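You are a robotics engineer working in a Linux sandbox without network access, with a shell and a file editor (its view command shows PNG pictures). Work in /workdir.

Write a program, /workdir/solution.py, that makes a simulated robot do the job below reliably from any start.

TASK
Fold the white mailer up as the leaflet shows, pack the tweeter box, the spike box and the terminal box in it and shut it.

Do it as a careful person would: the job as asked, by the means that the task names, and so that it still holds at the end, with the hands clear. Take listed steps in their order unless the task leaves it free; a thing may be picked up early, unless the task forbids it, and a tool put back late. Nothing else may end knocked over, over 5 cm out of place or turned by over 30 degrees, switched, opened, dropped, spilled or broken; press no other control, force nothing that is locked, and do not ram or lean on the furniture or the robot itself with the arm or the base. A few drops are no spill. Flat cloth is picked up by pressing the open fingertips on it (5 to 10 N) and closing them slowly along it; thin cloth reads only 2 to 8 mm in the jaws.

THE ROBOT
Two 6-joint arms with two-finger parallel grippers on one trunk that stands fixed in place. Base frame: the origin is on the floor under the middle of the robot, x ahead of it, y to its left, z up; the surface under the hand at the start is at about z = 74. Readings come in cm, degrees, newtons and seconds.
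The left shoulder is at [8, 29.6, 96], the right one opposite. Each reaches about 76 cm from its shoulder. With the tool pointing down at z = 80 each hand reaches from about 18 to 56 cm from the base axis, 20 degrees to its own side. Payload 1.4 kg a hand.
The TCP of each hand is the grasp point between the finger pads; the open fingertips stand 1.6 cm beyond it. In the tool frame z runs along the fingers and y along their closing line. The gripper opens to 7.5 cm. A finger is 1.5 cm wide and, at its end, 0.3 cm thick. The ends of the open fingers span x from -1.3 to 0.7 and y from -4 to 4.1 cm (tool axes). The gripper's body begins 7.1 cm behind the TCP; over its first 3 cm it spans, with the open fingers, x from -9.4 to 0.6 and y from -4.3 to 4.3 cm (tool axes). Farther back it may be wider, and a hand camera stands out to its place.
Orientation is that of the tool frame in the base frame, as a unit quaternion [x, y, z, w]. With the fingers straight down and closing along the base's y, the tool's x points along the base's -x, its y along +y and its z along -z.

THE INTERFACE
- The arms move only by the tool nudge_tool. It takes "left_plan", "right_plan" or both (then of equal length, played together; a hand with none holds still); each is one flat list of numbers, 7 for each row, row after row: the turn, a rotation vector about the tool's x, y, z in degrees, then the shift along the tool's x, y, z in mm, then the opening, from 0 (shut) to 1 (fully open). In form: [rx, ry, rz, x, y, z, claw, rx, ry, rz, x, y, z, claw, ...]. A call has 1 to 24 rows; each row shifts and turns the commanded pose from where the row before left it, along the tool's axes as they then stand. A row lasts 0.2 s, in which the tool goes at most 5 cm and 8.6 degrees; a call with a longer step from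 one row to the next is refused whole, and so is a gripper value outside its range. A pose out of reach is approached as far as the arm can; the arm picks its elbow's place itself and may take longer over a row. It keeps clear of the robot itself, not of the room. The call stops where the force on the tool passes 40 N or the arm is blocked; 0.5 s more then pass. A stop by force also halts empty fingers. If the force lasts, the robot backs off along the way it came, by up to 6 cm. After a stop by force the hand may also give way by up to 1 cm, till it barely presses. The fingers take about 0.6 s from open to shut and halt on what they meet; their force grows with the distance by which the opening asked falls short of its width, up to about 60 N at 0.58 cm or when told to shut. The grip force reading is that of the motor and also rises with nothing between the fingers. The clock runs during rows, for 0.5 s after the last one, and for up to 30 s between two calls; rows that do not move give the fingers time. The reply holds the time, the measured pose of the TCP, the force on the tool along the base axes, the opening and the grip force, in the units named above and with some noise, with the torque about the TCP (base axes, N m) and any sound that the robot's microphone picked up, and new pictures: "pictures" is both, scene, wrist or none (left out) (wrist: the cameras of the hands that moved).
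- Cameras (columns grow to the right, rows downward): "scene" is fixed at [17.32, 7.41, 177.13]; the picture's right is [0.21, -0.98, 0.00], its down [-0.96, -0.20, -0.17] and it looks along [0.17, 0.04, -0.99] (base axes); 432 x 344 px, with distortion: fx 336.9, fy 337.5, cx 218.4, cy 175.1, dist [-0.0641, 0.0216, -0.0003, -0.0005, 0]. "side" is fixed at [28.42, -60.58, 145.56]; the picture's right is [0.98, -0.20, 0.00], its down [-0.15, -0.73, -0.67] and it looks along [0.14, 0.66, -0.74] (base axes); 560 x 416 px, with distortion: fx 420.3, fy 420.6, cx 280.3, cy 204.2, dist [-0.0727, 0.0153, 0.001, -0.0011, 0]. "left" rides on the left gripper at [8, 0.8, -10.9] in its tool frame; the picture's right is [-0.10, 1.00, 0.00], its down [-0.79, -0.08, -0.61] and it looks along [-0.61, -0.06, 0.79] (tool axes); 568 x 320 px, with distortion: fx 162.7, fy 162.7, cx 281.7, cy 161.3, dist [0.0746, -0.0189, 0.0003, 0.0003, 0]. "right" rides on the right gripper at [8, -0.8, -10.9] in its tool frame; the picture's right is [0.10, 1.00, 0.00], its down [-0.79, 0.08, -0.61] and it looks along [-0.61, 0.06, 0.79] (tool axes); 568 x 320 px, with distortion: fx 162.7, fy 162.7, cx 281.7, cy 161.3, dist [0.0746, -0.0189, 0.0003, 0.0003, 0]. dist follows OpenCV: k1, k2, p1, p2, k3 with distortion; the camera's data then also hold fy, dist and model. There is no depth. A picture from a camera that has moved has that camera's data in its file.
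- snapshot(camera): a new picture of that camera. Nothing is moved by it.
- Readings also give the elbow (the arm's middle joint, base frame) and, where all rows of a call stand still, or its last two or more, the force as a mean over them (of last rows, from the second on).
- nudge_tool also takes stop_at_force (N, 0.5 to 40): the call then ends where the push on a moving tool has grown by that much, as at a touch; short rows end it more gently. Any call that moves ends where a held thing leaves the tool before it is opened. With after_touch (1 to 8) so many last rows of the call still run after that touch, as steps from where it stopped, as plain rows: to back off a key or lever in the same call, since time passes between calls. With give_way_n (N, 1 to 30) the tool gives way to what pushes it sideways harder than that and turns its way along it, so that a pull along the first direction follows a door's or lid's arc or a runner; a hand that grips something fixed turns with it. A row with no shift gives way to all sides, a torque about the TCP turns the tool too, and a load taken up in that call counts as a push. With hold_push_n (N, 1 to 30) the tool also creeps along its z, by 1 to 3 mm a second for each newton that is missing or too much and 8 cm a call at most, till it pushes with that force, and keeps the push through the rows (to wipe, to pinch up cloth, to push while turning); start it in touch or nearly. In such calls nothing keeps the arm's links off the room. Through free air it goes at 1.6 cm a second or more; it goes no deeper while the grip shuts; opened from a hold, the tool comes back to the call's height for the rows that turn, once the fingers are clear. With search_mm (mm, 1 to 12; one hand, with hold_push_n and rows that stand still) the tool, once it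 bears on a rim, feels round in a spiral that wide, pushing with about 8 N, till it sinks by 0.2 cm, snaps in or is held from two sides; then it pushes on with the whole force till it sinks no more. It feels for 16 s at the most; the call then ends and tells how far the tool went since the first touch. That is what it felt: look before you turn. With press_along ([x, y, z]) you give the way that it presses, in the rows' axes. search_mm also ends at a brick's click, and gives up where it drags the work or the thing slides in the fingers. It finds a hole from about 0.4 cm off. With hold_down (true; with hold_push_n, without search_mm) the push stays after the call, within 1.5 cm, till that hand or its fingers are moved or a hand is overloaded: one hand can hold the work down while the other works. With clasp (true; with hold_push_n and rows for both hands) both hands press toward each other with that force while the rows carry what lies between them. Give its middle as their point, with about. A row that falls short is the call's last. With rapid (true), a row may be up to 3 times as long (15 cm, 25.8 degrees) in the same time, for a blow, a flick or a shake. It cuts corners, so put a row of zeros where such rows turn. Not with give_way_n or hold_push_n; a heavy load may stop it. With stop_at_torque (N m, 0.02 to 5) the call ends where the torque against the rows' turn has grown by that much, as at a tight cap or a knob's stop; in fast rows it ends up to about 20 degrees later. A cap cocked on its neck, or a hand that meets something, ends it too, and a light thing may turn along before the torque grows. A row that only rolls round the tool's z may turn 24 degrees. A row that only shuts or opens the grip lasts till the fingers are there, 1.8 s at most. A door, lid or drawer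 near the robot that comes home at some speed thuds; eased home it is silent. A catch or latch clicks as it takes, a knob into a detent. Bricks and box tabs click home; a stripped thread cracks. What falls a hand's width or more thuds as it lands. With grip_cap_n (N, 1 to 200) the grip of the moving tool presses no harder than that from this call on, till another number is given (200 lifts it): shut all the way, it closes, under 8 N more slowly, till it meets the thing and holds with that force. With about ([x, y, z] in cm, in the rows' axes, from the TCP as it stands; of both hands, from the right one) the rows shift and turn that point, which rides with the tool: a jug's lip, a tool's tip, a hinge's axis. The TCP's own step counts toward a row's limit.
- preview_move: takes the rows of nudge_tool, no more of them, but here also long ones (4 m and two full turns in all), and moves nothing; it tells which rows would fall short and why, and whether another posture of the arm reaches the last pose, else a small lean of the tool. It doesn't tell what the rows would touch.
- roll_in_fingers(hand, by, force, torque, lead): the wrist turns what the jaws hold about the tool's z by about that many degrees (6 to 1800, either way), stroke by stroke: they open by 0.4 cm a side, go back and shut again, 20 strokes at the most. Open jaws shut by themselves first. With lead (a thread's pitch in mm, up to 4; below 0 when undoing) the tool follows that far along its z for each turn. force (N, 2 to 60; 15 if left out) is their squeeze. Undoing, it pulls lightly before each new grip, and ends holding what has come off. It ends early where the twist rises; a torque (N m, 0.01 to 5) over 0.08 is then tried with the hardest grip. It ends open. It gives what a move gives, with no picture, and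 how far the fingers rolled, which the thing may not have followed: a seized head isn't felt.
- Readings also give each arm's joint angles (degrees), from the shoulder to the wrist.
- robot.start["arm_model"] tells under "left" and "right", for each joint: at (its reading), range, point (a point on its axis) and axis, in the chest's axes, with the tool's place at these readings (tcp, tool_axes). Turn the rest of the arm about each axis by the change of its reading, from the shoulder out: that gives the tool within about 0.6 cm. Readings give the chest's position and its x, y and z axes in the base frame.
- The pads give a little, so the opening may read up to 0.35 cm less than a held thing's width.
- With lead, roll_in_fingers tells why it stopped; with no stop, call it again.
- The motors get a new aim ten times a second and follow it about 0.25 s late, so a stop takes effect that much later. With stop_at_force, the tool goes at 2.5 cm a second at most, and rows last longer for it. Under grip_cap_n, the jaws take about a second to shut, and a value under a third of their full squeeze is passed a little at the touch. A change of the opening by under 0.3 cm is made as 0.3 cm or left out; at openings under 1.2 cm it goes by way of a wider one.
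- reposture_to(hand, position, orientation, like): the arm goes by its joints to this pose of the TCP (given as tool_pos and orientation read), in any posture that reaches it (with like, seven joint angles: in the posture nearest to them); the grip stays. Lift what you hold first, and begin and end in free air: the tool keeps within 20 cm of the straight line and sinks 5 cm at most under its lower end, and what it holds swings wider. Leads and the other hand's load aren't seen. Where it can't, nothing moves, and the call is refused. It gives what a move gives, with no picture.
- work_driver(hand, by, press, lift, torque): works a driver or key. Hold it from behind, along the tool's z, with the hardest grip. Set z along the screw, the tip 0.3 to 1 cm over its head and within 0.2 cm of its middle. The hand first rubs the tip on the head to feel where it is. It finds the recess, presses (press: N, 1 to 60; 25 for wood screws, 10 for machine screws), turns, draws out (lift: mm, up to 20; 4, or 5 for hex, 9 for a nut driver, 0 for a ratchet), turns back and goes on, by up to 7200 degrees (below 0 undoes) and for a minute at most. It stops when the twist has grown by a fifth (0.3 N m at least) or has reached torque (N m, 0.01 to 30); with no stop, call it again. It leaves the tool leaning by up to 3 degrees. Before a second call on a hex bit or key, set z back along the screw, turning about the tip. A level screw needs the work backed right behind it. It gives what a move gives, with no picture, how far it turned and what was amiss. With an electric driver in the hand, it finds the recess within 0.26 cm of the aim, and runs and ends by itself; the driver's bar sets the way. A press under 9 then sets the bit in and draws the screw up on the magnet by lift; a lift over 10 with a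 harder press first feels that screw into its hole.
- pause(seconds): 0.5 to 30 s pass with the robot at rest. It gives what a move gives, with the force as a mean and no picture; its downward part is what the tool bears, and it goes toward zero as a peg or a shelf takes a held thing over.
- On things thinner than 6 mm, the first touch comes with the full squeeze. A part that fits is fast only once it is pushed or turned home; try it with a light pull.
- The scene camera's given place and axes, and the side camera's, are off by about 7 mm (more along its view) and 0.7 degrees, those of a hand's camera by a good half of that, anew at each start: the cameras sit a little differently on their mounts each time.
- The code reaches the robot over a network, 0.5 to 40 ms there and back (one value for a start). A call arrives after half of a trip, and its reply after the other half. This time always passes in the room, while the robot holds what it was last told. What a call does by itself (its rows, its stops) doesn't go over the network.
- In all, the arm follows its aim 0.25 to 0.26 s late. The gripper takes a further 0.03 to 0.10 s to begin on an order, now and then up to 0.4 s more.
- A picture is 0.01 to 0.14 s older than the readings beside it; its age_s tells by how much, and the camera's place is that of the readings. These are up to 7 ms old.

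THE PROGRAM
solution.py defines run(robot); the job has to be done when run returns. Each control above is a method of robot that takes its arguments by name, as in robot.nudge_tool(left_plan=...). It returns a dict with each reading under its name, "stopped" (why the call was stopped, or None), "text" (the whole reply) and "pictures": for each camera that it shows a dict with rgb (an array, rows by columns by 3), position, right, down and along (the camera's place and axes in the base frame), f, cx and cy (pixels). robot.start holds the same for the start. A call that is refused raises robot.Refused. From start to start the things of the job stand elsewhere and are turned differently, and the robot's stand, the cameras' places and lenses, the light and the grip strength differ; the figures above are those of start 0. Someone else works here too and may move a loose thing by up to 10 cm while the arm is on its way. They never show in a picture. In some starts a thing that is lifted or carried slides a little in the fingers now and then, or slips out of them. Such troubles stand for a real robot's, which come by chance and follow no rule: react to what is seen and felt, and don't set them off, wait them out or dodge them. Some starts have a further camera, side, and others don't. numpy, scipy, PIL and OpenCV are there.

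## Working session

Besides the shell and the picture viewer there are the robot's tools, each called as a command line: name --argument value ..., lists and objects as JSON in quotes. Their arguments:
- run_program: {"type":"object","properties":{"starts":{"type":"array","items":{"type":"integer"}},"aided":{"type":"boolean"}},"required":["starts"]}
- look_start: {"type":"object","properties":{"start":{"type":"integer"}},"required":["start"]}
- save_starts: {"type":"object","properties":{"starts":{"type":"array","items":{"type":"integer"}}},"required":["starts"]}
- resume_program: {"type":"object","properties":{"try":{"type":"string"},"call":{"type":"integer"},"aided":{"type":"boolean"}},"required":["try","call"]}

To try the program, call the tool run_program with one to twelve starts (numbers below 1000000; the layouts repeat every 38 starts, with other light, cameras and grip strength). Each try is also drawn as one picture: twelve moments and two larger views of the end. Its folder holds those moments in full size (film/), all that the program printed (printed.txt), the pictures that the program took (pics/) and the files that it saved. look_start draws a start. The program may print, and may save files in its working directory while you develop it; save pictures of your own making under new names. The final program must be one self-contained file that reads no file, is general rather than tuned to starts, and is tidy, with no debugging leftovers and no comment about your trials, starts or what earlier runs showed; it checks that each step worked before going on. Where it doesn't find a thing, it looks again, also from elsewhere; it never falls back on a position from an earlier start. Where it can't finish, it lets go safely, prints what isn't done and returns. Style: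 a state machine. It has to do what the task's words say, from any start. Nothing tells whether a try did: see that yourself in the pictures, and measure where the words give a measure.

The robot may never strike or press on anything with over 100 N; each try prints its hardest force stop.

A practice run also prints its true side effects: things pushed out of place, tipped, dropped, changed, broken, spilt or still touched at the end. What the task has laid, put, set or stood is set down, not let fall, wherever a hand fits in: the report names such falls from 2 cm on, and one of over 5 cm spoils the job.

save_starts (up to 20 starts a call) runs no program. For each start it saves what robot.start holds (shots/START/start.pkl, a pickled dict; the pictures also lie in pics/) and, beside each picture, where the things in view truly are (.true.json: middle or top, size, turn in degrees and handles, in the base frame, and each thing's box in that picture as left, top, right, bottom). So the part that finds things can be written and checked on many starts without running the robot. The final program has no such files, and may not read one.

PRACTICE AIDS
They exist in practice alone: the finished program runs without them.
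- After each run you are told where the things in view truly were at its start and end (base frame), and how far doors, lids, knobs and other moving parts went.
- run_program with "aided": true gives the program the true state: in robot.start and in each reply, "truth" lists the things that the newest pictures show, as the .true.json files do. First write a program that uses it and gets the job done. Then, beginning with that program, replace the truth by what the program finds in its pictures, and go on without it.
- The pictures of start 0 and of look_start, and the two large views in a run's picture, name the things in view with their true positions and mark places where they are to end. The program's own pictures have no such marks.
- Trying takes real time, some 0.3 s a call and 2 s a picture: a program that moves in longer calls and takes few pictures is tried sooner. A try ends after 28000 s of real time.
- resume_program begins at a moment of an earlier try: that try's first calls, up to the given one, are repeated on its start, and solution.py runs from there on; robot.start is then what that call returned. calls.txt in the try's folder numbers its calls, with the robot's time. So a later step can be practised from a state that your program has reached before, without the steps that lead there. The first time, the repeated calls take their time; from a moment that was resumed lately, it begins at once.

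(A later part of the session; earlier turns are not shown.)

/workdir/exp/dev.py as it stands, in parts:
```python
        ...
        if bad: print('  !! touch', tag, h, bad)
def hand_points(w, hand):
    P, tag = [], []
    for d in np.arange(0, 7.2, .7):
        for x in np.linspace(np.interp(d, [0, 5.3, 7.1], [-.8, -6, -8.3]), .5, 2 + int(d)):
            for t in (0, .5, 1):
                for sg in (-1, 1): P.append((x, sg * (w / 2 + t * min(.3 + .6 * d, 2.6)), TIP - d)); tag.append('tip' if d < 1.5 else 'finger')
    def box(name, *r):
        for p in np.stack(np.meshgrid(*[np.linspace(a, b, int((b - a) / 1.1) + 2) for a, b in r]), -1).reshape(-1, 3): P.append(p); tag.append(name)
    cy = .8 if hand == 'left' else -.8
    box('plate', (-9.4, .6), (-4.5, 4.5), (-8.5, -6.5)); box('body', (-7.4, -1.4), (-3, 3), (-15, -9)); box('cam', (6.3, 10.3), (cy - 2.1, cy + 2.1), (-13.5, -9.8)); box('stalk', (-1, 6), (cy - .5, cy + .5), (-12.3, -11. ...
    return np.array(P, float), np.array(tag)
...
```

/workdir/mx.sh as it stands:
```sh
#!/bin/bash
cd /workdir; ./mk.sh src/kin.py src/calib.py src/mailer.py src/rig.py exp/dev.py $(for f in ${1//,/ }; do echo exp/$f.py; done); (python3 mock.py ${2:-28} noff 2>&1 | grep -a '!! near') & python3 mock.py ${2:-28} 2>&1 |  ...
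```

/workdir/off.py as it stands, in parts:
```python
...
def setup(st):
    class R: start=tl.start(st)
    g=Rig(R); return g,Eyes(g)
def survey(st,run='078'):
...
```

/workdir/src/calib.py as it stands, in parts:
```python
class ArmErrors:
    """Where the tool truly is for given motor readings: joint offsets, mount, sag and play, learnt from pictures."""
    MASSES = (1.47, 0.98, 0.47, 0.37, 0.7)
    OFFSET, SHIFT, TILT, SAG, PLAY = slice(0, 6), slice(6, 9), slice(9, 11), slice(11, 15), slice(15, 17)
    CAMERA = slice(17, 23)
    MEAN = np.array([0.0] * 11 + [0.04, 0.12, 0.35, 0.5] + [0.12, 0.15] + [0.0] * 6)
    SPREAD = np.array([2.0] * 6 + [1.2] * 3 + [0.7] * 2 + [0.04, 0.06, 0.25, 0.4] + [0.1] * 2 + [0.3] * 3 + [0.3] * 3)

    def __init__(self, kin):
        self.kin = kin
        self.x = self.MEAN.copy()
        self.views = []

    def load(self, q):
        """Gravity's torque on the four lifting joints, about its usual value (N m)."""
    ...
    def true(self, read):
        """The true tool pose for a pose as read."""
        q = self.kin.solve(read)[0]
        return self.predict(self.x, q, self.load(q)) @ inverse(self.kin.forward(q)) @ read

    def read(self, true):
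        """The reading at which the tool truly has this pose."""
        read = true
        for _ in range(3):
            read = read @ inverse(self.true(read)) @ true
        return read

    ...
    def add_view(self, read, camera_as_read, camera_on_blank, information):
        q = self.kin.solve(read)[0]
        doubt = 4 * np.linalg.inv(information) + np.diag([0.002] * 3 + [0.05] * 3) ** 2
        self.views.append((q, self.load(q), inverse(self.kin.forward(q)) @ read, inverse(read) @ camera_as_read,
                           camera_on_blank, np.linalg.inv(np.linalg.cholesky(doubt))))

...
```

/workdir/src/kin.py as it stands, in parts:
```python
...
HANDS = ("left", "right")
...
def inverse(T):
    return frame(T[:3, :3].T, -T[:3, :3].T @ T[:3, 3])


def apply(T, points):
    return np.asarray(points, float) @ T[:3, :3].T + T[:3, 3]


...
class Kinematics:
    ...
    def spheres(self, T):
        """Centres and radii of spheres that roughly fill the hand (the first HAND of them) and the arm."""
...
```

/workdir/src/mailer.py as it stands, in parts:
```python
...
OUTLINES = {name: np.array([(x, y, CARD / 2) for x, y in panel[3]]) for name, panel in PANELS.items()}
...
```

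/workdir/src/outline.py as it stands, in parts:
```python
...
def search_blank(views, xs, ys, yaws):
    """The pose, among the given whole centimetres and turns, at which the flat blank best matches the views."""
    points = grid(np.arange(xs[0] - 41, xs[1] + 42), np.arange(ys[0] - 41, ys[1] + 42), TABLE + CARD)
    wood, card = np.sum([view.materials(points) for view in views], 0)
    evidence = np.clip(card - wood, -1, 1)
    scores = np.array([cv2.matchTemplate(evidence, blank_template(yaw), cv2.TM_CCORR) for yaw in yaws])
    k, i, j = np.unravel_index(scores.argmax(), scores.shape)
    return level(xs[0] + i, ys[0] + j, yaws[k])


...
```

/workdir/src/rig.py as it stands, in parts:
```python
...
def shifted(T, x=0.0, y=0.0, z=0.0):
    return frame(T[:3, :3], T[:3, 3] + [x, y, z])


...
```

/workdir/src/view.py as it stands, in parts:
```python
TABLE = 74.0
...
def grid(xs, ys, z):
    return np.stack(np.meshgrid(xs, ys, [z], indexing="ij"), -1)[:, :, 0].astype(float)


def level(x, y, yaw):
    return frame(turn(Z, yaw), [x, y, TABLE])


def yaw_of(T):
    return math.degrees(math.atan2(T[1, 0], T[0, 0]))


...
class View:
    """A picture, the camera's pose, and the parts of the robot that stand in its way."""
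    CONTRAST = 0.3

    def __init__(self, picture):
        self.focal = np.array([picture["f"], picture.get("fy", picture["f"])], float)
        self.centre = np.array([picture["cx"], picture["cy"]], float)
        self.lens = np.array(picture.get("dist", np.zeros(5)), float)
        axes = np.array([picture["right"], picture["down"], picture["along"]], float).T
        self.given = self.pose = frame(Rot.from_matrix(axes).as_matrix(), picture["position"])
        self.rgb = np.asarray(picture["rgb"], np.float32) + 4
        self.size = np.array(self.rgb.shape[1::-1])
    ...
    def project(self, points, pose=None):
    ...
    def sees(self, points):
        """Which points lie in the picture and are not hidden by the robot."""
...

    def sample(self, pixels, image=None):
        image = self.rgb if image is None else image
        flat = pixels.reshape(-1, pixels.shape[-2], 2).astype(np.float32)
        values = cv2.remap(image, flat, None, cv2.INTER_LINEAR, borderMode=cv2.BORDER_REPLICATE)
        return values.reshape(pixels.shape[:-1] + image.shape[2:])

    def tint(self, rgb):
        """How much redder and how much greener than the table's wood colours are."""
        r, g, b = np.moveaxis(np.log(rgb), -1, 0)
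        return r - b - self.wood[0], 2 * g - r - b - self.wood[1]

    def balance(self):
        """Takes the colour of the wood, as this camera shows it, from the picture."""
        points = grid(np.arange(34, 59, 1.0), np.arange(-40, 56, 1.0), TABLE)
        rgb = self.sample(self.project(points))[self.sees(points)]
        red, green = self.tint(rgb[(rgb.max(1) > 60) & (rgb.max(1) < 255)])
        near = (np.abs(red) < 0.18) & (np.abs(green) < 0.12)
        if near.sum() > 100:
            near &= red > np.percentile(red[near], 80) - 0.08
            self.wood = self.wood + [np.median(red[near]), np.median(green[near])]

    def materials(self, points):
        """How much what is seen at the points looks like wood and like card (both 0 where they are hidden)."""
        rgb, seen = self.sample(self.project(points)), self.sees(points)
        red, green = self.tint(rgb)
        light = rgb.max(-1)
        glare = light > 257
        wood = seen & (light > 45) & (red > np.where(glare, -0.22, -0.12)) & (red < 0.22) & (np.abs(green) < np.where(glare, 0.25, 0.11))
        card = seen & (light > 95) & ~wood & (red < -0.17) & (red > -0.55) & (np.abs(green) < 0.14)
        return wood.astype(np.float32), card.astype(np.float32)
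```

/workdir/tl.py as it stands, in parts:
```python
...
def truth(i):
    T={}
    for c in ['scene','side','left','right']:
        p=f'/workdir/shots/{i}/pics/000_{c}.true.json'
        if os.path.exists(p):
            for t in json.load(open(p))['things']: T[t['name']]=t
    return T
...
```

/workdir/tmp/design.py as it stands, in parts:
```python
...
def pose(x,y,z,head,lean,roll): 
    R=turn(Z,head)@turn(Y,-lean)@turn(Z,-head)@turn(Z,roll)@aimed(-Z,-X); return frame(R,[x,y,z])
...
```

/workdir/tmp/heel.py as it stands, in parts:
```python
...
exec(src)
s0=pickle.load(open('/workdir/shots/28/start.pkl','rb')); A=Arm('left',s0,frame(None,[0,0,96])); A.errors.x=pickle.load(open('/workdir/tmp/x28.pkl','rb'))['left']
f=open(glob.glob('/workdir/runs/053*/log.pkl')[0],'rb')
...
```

```bash
cd /workdir; python3 - <<'E'
s=open('src/calib.py').read()
s=s.replace("MEAN = np.array([0.0] * 11 + [0.04, 0.12, 0.35, 0.5] + [0.12, 0.15] + [0.0] * 6)","MEAN = np.array([0.0] * 10 + [-0.9] + [0.055, 0.06, 0.37, 0.42] + [0.1, 0.11] + [0.0] * 6)")
s=s.replace("[0.7] * 2 + [0.04, 0.06, 0.25, 0.4] + [0.1] * 2 + [0.3] * 3 + [0.3] * 3)","[0.4] * 2 + [0.03, 0.05, 0.12, 0.25] + [0.06] * 2 + [0.3] * 6)").replace("doubt = 4 *","doubt = 2 *")
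open('src/calib.py','w').write(s)
E
rm tmp/cal_078*; cat > tmp/t6.py <<'E'
exec(open('/workdir/off.py').read())
ims=[]
for st in (0,18,23,30):
    g,e,F,H,B,G=survey(st); P=grid(np.arange(5,90,.5),np.arange(-70,80,.5),TABLE); t=time.time()
    W=[];S=[];C=[]
    for v in F+H:
        w,c=v.materials(P); s=v.sees(P)&((v.pose[2,3]-TABLE)/np.linalg.norm(P-v.pose[:3,3],axis=-1)>.3); W.append(w*s); C.append(c*s); S.append(s)
    W,C,S=(np.sum(a,0) for a in (W,C,S)); print(time.time()-t)
    im=np.stack([C/(S+1e-9),(C+.6*W)/(S+1e-9),(W+C)/(S+1e-9)],-1)*255; im[S==0]=(120,0,0)
    a=cv2.resize(im[::-1,::-1].astype(np.uint8),None,fx=2,fy=2,interpolation=0)
    b=cv2.resize(np.clip(F[0].sample(F[0].project(P))*(.4+.6*F[0].sees(P))[...,None],0,255)[::-1,::-1,::-1].astype(np.uint8),None,fx=2,fy=2)
    ims.append(np.hstack([a,b]))
cv2.imwrite('tmp/a.png',np.vstack(ims))
E
python3 tmp/t6.py
```

```text
6.856860876083374
6.094414472579956
5.746912956237793
4.925780773162842
```

View /workdir/tmp/a.png

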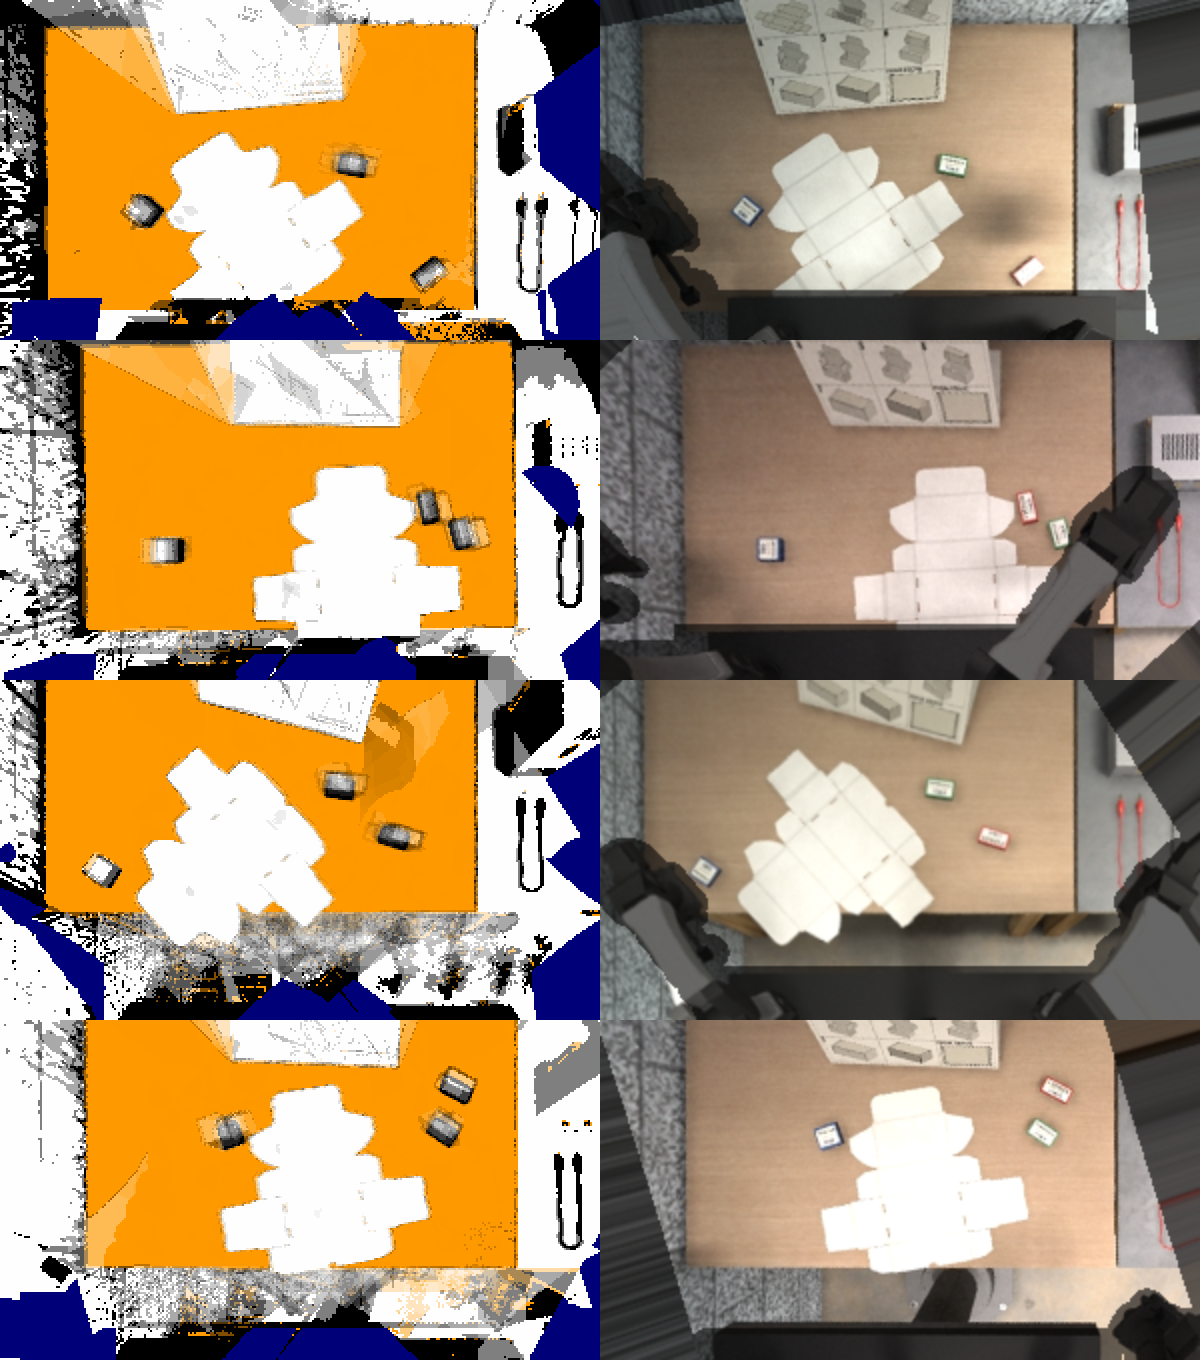

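```bash
cd /workdir; cat > src/goods.py <<'E'


GOODS = {"spike box": (7.5, 4.0, 1.6), "terminal box": (7.0, 4.5, 1.6), "tweeter box": (5.6, 5.6, 1.8)}


def footprint(name, margin=0.0):
    a, b = np.array(GOODS[name][:2]) / 2 + margin
    return np.array([(-a, -b, 0), (a, -b, 0), (a, b, 0), (-a, b, 0)])


def box_colour(view, rgb, name):
    """How far colours are those of a box: red for the spikes, green for the terminals, blue for the tweeter."""
    red, green = view.tint(rgb + 8)
    amount = {"spike box": np.minimum(red - 0.05, -1.5 * green - 0.1), "terminal box": np.minimum(green - 0.12, -red),
              "tweeter box": np.minimum(-red - 0.48, -red - 0.3 - green)}[name]
    return np.clip(amount / 0.3, 0, 1) * (rgb.max(-1) > 25)


def box_match(view, ink, name, poses, height, offsets):
    """For poses (x, y, yaw), how well a box's outline parts its colour from what lies round it."""
    corners, tall = footprint(name), GOODS[name][2]
    rim = np.linspace(corners, np.roll(corners, -1, 0), 8)[1:-1].reshape(-1, 3) @ [1, 1j, 0]
    outs = np.tile([-1j, 1, 1j, -1], 6)
    spin = np.exp(1j * np.radians(poses[:, 2:]))
    rim, outs = rim * spin + poses[:, :1] + 1j * poses[:, 1:2], outs * spin
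    facing = ((complex(*view.pose[:2, 3]) - rim) * outs.conj()).real > 0
    z = np.where(facing, height, height + tall)

    def ink_at(offset):
        p = rim + offset * outs
        return view.sample(view.project(np.stack([p.real, p.imag, z], -1)), ink)

    return np.mean([(ink_at(-offset) - ink_at(offset)).mean(1) for offset in offsets], 0)


def find_box(views, name, points, allowed=True):
    """Seeks a box over a grid of places on the level where it would lie; gives its pose, or None."""
    height, tall = points[0, 0, 2], GOODS[name][2]
    raised = points + Z * tall / 2
    seen = np.array([view.sees(raised) & view.looks_down_on(raised) for view in views])
    colour = np.array([box_colour(view, view.sample(view.project(raised)), name) for view in views])
    votes = cv2.GaussianBlur((colour * seen).sum(0) / np.maximum(seen.sum(0), 1) * allowed, (0, 0), 2.5 / (points[1, 0, 0] - points[0, 0, 0]))
    if votes.max() < 0.015:
        return None
    centre = raised.reshape(-1, 3)[votes.argmax()]
    around = centre + grid([-3, 0, 3], [-3, 0, 3], 0)
    worth = [view.sees(around).mean() ** 2 * view.looks_down_on(centre) * view.focal[0] / np.linalg.norm(view.pose[:3, 3] - centre) for view in views]
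    chosen = [(views[k], worth[k]) for k in np.argsort(worth)[::-1][:4] if worth[k] > 0.3 * max(worth)]
    inks = [(0.5 * box_colour(view, view.rgb, name) + 0.5 * view.unlike_wood(view.rgb)).astype(np.float32) for view, _ in chosen]
    best, score = np.array([*centre[:2], 0.0]), 0.0
    for shift, swing, counts, offsets in ((3, 85, (13, 18), (0.3, 0.7)), (0.6, 9, (9, 9), (0.15, 0.3)), (0.15, 2, (5, 7), (0.15, 0.3))):
        steps = np.linspace(-shift, shift, counts[0])
        poses = best + np.stack(np.meshgrid(steps, steps, np.linspace(-swing, swing, counts[1])), -1).reshape(-1, 3)
        scores = sum(w * box_match(view, ink, name, poses, height, offsets) for (view, w), ink in zip(chosen, inks))
        if not chosen:
            return None
        best, score = poses[scores.argmax()], scores.max() / sum(w for _, w in chosen)
    find_box.score = score, votes.max()
    return shifted(level(*best), z=height - TABLE) if score > 0.2 else None
E
python3 - <<'E'
s=open('/workdir/src/view.py').read()
s=s.replace('''    def sample(self''','''    def looks_down_on(self, points):
        ray = self.pose[:3, 3] - points
        return ray[..., 2] > 0.3 * np.linalg.norm(ray, axis=-1)

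    def sample(self''').replace('''    def balance(''','''    def unlike_wood(self, rgb):
        red, green = self.tint(rgb)
        return np.clip((np.hypot(red, 0.7 * green) - 0.06) / 0.2, 0, 1)

    def balance(''').replace("    CONTRAST = 0.3\n","")
s=s.replace("rgb, seen = self.sample(self.project(points)), self.sees(points)\n","rgb, seen = self.sample(self.project(points)), self.sees(points) & self.looks_down_on(points)\n")
s=s.replace('''return wood.astype(np.float32), card.astype(np.float32)''','''return np.array([wood, card, seen], np.float32)''').replace('"""How much what is seen at the points looks like wood and like card (both 0 where they are hidden)."""','"""Which of the points show wood, which show card, and which are seen at all."""')
open('/workdir/src/view.py','w').write(s)
s=open('/workdir/src/outline.py').read()
s=s.replace("wood, card = np.sum(","wood, card, _ = np.sum(")
open('/workdir/src/outline.py','w').write(s)
E
cat > src/table.py <<'E'


CELLS = grid(np.arange(0, 96.0), np.arange(-75, 86.0), TABLE)
COLUMN = 8.5


def cells_under(outlines):
    """Marks the cells of the table that any of the outlines covers."""
    mask = np.zeros(CELLS.shape[:2], np.uint8)
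    for outline in outlines:
        cv2.fillPoly(mask, [np.round((outline - CELLS[0, 0])[:, 1::-1] * 16).astype(np.int32)], 1, shift=4)
    return mask > 0


def blank_cells(poses):
    return cells_under(apply(pose, outline) for pose in poses for outline in OUTLINES.values())


def distance_from(mask):
    """For each cell, how far off the nearest marked one is; below 0 inside the marks."""
    outside, inside = (cv2.distanceTransform(m.astype(np.uint8), cv2.DIST_L2, 5) for m in (~mask, mask))
    return np.clip(np.where(mask, 0.5 - inside, outside - 0.5), -99, 99)


def value_at(field, points):
    i, j = (np.clip(np.round(points[..., k] - CELLS[0, 0, k]).astype(int), 0, field.shape[k] - 1) for k in (0, 1))
    return field[i, j]


def run_round(good, start):
    """First and last index of the unbroken run of true values about an index."""
    bad = np.flatnonzero(~np.r_[False, good, False]) - 1
    return bad[bad < start].max() + 1, bad[bad > start].min() - 1


class Table:
    """The wooden top: its edges, and what stands on it or beside it and must be left alone."""

    def __init__(self, views, blank):
        wood, _, seen = np.sum([view.materials(CELLS) for view in views], 0)
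        self.known = (seen > 0) & (distance_from(blank_cells([blank])) > 1.5)
        self.bare = self.known & (wood > 0.45 * seen)
        x, y = CELLS[:, 0, 0], CELLS[0, :, 1]
        middle = (y > -36) & (y < 56)
        rows = self.bare[:, middle].sum(1) >= np.maximum(0.55 * self.known[:, middle].sum(1), 5)
        self.front = x[run_round(rows, np.searchsorted(x, 50))[0]] - 0.5
        middle = (x > self.front + 2) & (x < 62)
        columns = self.bare[middle].sum(0) >= 0.4 * self.known[middle].sum(0)
        self.right, self.left = y[list(run_round(columns, np.searchsorted(y, 0)))] + [-0.5, 0.5]
        self.inside = np.minimum(CELLS[..., 0] - self.front, np.minimum(CELLS[..., 1] - self.right, self.left - CELLS[..., 1]))
        other = cv2.morphologyEx((self.known & ~self.bare & (self.inside > 2)).astype(np.uint8), cv2.MORPH_OPEN, np.ones((3, 3), np.uint8))
        _, labels, sizes, _ = cv2.connectedComponentsWithStats(other)
        self.standing = (other > 0) & (sizes[labels, cv2.CC_STAT_AREA] > 200) | (CELLS[..., 1] > self.left + 1)
        self.room = distance_from(self.standing | (np.hypot(CELLS[..., 0], CELLS[..., 1]) < COLUMN))
E
cat > tmp/t7.py <<'E'
exec(open('/workdir/off.py').read())
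def tbox(st,n,G):
    t=tl.truth(st)[n]; return G@level(*t['centre'][:2],t['yaw'])
def err(P,T,n):
    if P is None: return 'None'
    m=90 if n[1]=='w' else 180; return '%s %.1f'%((P-T)[:2,3],(yaw_of(inverse(T)@P)+m/2)%m-m/2)
for st in (0,18,23,30):
    g,e,F,H,B,G=survey(st); t=time.time(); T=Table(F+H,B); print(st,T.front,T.right,T.left,'leaflet',CELLS[T.standing&(T.inside>2)].min(0),'%.1fs'%(time.time()-t))
    for n in GOODS:
        o='  '+n
        for V in (F+H,F[:1]):
            t=time.time(); P=find_box(V,n,CELLS,T.inside>0); o+=' | %s s %.2f v %.3f %.1fs'%(err(P,tbox(st,n,G),n),*find_box.score,time.time()-t)
        print(o)
E
python3 tmp/t7.py
```

```text
0 12.5 -38.5 68.5 leaflet [ 62. -36.  74.] 0.9s
  spike box | [-0.    0.21] 0.4 s 0.67 v 0.236 1.2s | [0.15 0.48] -0.3 s 0.51 v 0.060 0.1s
  terminal box | [-0.03  0.2 ] -0.3 s 0.74 v 0.211 0.9s | [0.04 0.15] -1.0 s 0.55 v 0.119 0.1s
  tweeter box | [ 0.06 -0.1 ] 0.0 s 0.51 v 0.295 0.8s | [0.14 0.05] -0.1 s 0.41 v 0.083 0.0s
18 17.5 -49.5 58.5 leaflet [ 69. -47.  74.] 0.6s
  spike box | [0.06 0.11] -0.3 s 0.71 v 0.229 0.8s | [-0.14  0.61] 0.3 s 0.35 v 0.096 0.0s
  terminal box | [0.04 0.07] -0.0 s 0.69 v 0.226 0.9s | [0.04 0.14] 0.7 s 0.48 v 0.070 0.1s
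  tweeter box | [ 0.02 -0.14] -0.2 s 0.61 v 0.208 0.8s | [-0.05 -0.04] 3.1 s 0.28 v 0.109 0.1s
23 31.5 -39.5 68.5 leaflet [ 75. -15.  74.] 0.7s
  spike box | [0.21 0.29] 0.0 s 0.74 v 0.267 0.9s | [0.01 0.17] -1.6 s 0.30 v 0.085 0.0s
  terminal box | [0.12 0.16] 0.0 s 0.64 v 0.277 0.8s | [0.07 0.11] -1.6 s 0.40 v 0.074 0.0s
  tweeter box | [ 0.08 -0.15] 0.5 s 0.42 v 0.149 0.8s | None s 0.42 v 0.149 0.0s
30 27.5 -49.5 58.5 leaflet [ 78. -20.  74.] 0.8s
  spike box | [0.03 0.25] 0.0 s 0.61 v 0.234 1.0s | [0.03 0.25] 0.7 s 0.42 v 0.097 0.1s
  terminal box | [0.04 0.28] 0.5 s 0.66 v 0.238 1.1s | [-0.04  0.21] 0.5 s 0.49 v 0.056 0.1s
  tweeter box | [ 0.08 -0.32] 1.5 s 0.45 v 0.272 1.0s | [-0.05  0.21] 0.5 s 0.32 v 0.042 0.1s
```

```bash
cd /workdir; cat > tmp/t8.py <<'E'
exec(open('/workdir/off.py').read())
src=open('exp/dev.py').read(); exec(src[src.index('def hand_points'):src.index('NOFF =')])
g,e=setup(28)
for h,x in pickle.load(open('tmp/x28.pkl','rb')).items(): g.arms[h].errors.x=x
Z_={'A':[], 'B':[]}
for d in sorted(glob.glob('runs/0[4-7]*_start28/log.pkl')):
    if int(d[5:8])<47: continue
    f=open(d,'rb')
    while True:
        try: r=pickle.load(f)
        except EOFError: break
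        if 'work' not in r: continue
        for h in HANDS:
            if r[h][4]:
                T=g.arms[h].errors.true(r[h][1]); P,tag=hand_points(r['claws'][h]*7.5 if 'claws' in r else 4,h); c,rad=g.arms[h].kin.spheres(T)
                P=np.vstack([apply(T,P)]+[c[13:]+rad[13:,None]*v for v in(X,-Z)])
                Z_['A' if abs(yaw_of(r['work']))<30 else 'B'].append((int(d[5:8]),r['n'],apply(inverse(r['work']),P)))
for k,L in Z_.items():
    print(k); P=np.vstack([p for r,n,p in L if k=='A' or n<229]); low=P[P[:,2]<2.8]; ax=1 if k=='A' else 0
    for a in range(-44,44,4):
        m=low[(low[:,ax]>=a)&(low[:,ax]<a+4)]
        if len(m): print('  ',a,m[:,1-ax].min().round(1),m[:,1-ax].max().round(1),m[:,2].min().round(1))
P=np.vstack([p for r,n,p in Z_['B'] if n<229 or n>303]); print([(z,P[(P[:,2]>z)&(P[:,2]<z+5),1].max().round(1)) for z in range(0,40,5)])
P=np.vstack([p for r,n,p in Z_['A']]); print([(z,P[(P[:,2]>z)&(P[:,2]<z+5)][:,:2].max(0).round(1)) for z in range(0,40,5)])
E
python3 tmp/t8.py; grep -a -A45 'CHECKPOINT\|^#' runs/05[1-3]*/printed.txt | cut -c1-170 | cut -d: -f2- | sed 's/runs.*txt-//' | head -60
```

```text
A
   -24 -3.5 2.7 2.4
   -20 -3.5 2.7 1.4
   -16 -3.4 1.4 1.2
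   -12 -3.4 -1.3 1.2
   -8 -3.7 0.3 2.6
   -4 -3.7 -0.4 1.6
   0 -4.3 0.4 -0.1
   4 -3.7 0.4 2.6
B
   -40 -3.2 6.9 2.2
   -36 -7.0 7.2 1.2
   -32 -16.4 10.1 0.3
   -28 -16.5 16.9 -0.1
   -24 -16.2 16.5 -0.1
   -20 -14.6 15.0 0.9
   -16 -13.3 13.9 0.9
   -12 -8.8 8.9 -0.3
   -8 -6.4 6.5 -0.1
   -4 -2.7 0.6 0.2
   0 -2.9 -2.3 2.5
   4 -4.5 3.2 0.4
   8 -7.8 7.6 0.4
   12 -12.4 8.6 1.3
   16 -13.3 8.7 2.2
   20 -10.1 9.7 1.0
   24 -15.9 2.1 0.2
   28 -3.5 8.2 0.3
   32 -3.5 11.0 0.4
   36 10.9 13.7 0.4
   40 10.9 13.7 0.4
[(0, np.float64(17.0)), (5, np.float64(18.0)), (10, np.float64(22.3)), (15, np.float64(22.9)), (20, np.float64(25.7)), (25, np.float64(23.2)), (30, np.float64(25.6)), (35, np.float64(22.5))]
[(0, array([ 6.5, 20.1])), (5, array([ 7.2, 31.2])), (10, array([11.5, 31.3])), (15, array([11.8, 32.9])), (20, array([11.5, 33. ])), (25, array([11.9, 32.9])), (30, array([ 9.4, 32.6])), (35, array([ 8.8, 32.4]))]
#72 t=132 22: 151 r 5.2 [ 0.4  -5.39 12.4 ] back=78 front=148 LbackE=-10 LfrontE=-32 lid=-3 RbackE=-10 RfrontE=-32 d [-0.  0.] -0 
#75 t=136 27: 161 r 5.1 [ 1.05 -2.58 12.6 ] front=160 LfrontE=-72 RfrontE=-72 d [-0.  0.] -0 
#78 t=140 32: 164 r 5.1 [ 0.98 -4.58 20.9 ] front=161 LfrontE=-78 RfrontE=-78 d [-0.  0.] -0 
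#81 t=158 front front=97 LfrontE=-45 RfrontE=-45 d [-0.  0.] -0 
#83 t=174 later  d [-0.  0.] -0 
#85 t=177 out front=89 d [-0.  0.] -0 
#87 t=179 free front=93 d [-0.  0.] -0 
#89 t=181 in  d [-0.  0.] -0 
#91 t=182 free  d [-0.  0.] -0 
#93 t=185 out front=82 RfrontE=-42 d [-0.1 -0.1] -0 
#95 t=187 free  d [-0.1 -0.1] -0 
#97 t=189 in front=91 d [-0.1 -0.1] -0 
#99 t=190 free  d [-0.1 -0.1] -0 
#101 t=193 out front=80 RfrontE=-33 d [-0.2 -0.4] -2 
#103 t=196 free  d [-0.2 -0.4] -2 
#105 t=197 in front=95 RfrontE=-36 d [-0.2 -0.4] -2 
#107 t=199 free  d [-0.2 -0.4] -2 
--
#57 t=107 at 164 r 4.6 [ 1.26  7.52 19.8 ] back=160 front=20 LbackE=-72 lid=-42 RbackE=-72 tuck=-4 d [-0.  0.] 0 
#59 t=111 back back=87 LbackE=-38 lid=-19 tuck=-1 d [-0.  0.] -0 
  hold l tip [-3.17  2.3  -0.12] aim [-4.05  3.61 -4.49] F [-1.   2.9 19.5] g 0.0
#66 t=122 held back=83 RbackE=-38 d [-0.  0.] -0 
#71 t=132 over 159 r 5.3 [ 0.54 -2.29 11.  ] front=157 LfrontE=-64 RfrontE=-64 d [-0.  0.] -0 
 row 3 (row 3: the arm would meet the other arm; short by 1.9 cm and 4.0 deg
#73 t=133 front front=151 LfrontE=-48 RfrontE=-48 d [-0.  0.] -0 
  grip l tip [-4.93 -5.95  4.78] aim [-4.78 -5.86  4.27] F [-0.9  1.5  0.9] g 0.0
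#82 t=148 B back=81 front=81 LbackE=-35 LfrontE=-30 d [2.2 3.1] 66 
  !! margin left (np.float64(-27.82427591576041), 20) [ 80.77   2.71 136.44  20.39 112.94 145.82]

  File "<frozen runpy>", line 203, in _run_module_as_main
  File "<frozen runpy>", line 88, in _run_code
  File "solution.py", line 685, in run
 standing([-20, -10, 10], aimed(leaning(X, 30), -Y))}, 0)
    ~~~~~~~~^^^^^^^^^^^^^^^^^^^^^^^^^^^^^^^^^^^^^^^^^^^^^^^^^^^^^^^^^^^^^^^^^^
  File "solution.py", line 461, in travel
 self.swing_rows(hand, way if isinstance(way, list) else [way], opening)
                       for hand, way in goals.items()})
  File "solution.py", line 502, in play
 print('  !! margin', h, m, s.arms[h].kin.solve(p[m[1]][0])[0]); assert m[0] > -3
                                                                                        ^^^^^^^^^
AssertionError
--
#73 t=136 over 154 r 6.0 [-0.05 -2.5  14.1 ] back=82 front=146 LbackE=-38 LfrontE=-22 lid=-19 RfrontE=-22 tuck=-1 d [0.  1.1] 1 
#75 t=139 front front=85 LfrontE=-7 RbackE=-38 RfrontE=-7 d [0.1 1.4] 1 
  grip l tip [-5.   -5.54  5.02] aim [-5.1  -5.87  4.35] F [-0.1  1.   3.2] g 0.25
#83 t=151 B back=80 LbackE=-29 d [ 0.8 -0.3] -0 
  hold r tip [ 5.75 -1.06  0.54] aim [ 8.07 -5.22 -3.95] F [ 2.2  1.8 19.9] g 0.0
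#93 t=171 [-14.44  -5.69   2.07] [ 0.3 -1.   0.6] back=81 LfrontE=8 d [-0.  0.] 0 
#95 t=172 [-13.5   -3.26   2.19] [-1.4 -1.9  0.9] front=90 LfrontE=39 d [-0.  0.] 0 
#97 t=173 [-10.29  -1.84   2.22] [-1.1 -1.3  1.8] front=86 LfrontE=90 d [-0.  0.] 0 
#99 t=175 [-7.32 -2.74  2.18] [-1.2  1.2  0.7] front=79 LfrontE=133 d [-0.  0.] 0 
#101 t=176 [-6.56 -3.55  2.14] [-4.8  2.6  5.8] front=75 LfrontE=146 d [-0.  0.] 0 
#104 t=181 ear LfrontE=82 d [-0.  0.] 0 
#109 t=186 [-14.11   6.8    1.98] [0.3 2.2 3.9] back=84 LbackE=-1 d [-0.1 -0.2] 1 
#111 t=187 [-13.63   4.14   2.  ] [-3.3  3.3  3. ] LbackE=9 d [-0.1 -1. ] 6 
#113 t=188 [-10.98   3.21   2.02] [-4.6  3.  -0.3] back=92 LbackE=16 d [ 0.  -1.5] 9 
#115 t=190 [-7.67  4.15  2.48] [-1.8 -1.1  0.8] back=95 LbackE=19 d [ 0.1 -1.5] 9 
#117 t=191 [-7.23  4.95  2.17] [-5.2 -0.7 -0.6] back=92 LbackE=13 Lwing=-6 lid=-23 d [ 0.1 -1.5] 9 
```

```bash
cd /workdir; python3 - <<'E'
import glob,cv2,numpy as np
def g(r,c,k): return sorted(glob.glob(f'runs/{r}*/pics/*_{c}.png'))[k]
S=[cv2.resize(cv2.imread(f)[60:260,60:310],None,fx=2.27,fy=2.27,interpolation=cv2.INTER_CUBIC) for f in (g('053','scene',0),g('077','scene',0),g('077','scene',-2))]
S=[np.pad(s,((0,0),(0,568-s.shape[1]),(0,0))) for s in S]
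Hh=[cv2.imread(f)[::-1,::-1] for f in (g('055','left',-1),g('077','right',0),g('077','left',0),g('077','left',-1),g('077','right',-2),g('052','left',-1))]
cv2.imwrite('tmp/a.png',np.vstack([np.hstack(S),np.hstack(Hh[:3]),np.hstack(Hh[3:])]))
E
```

```text
(no output)
```

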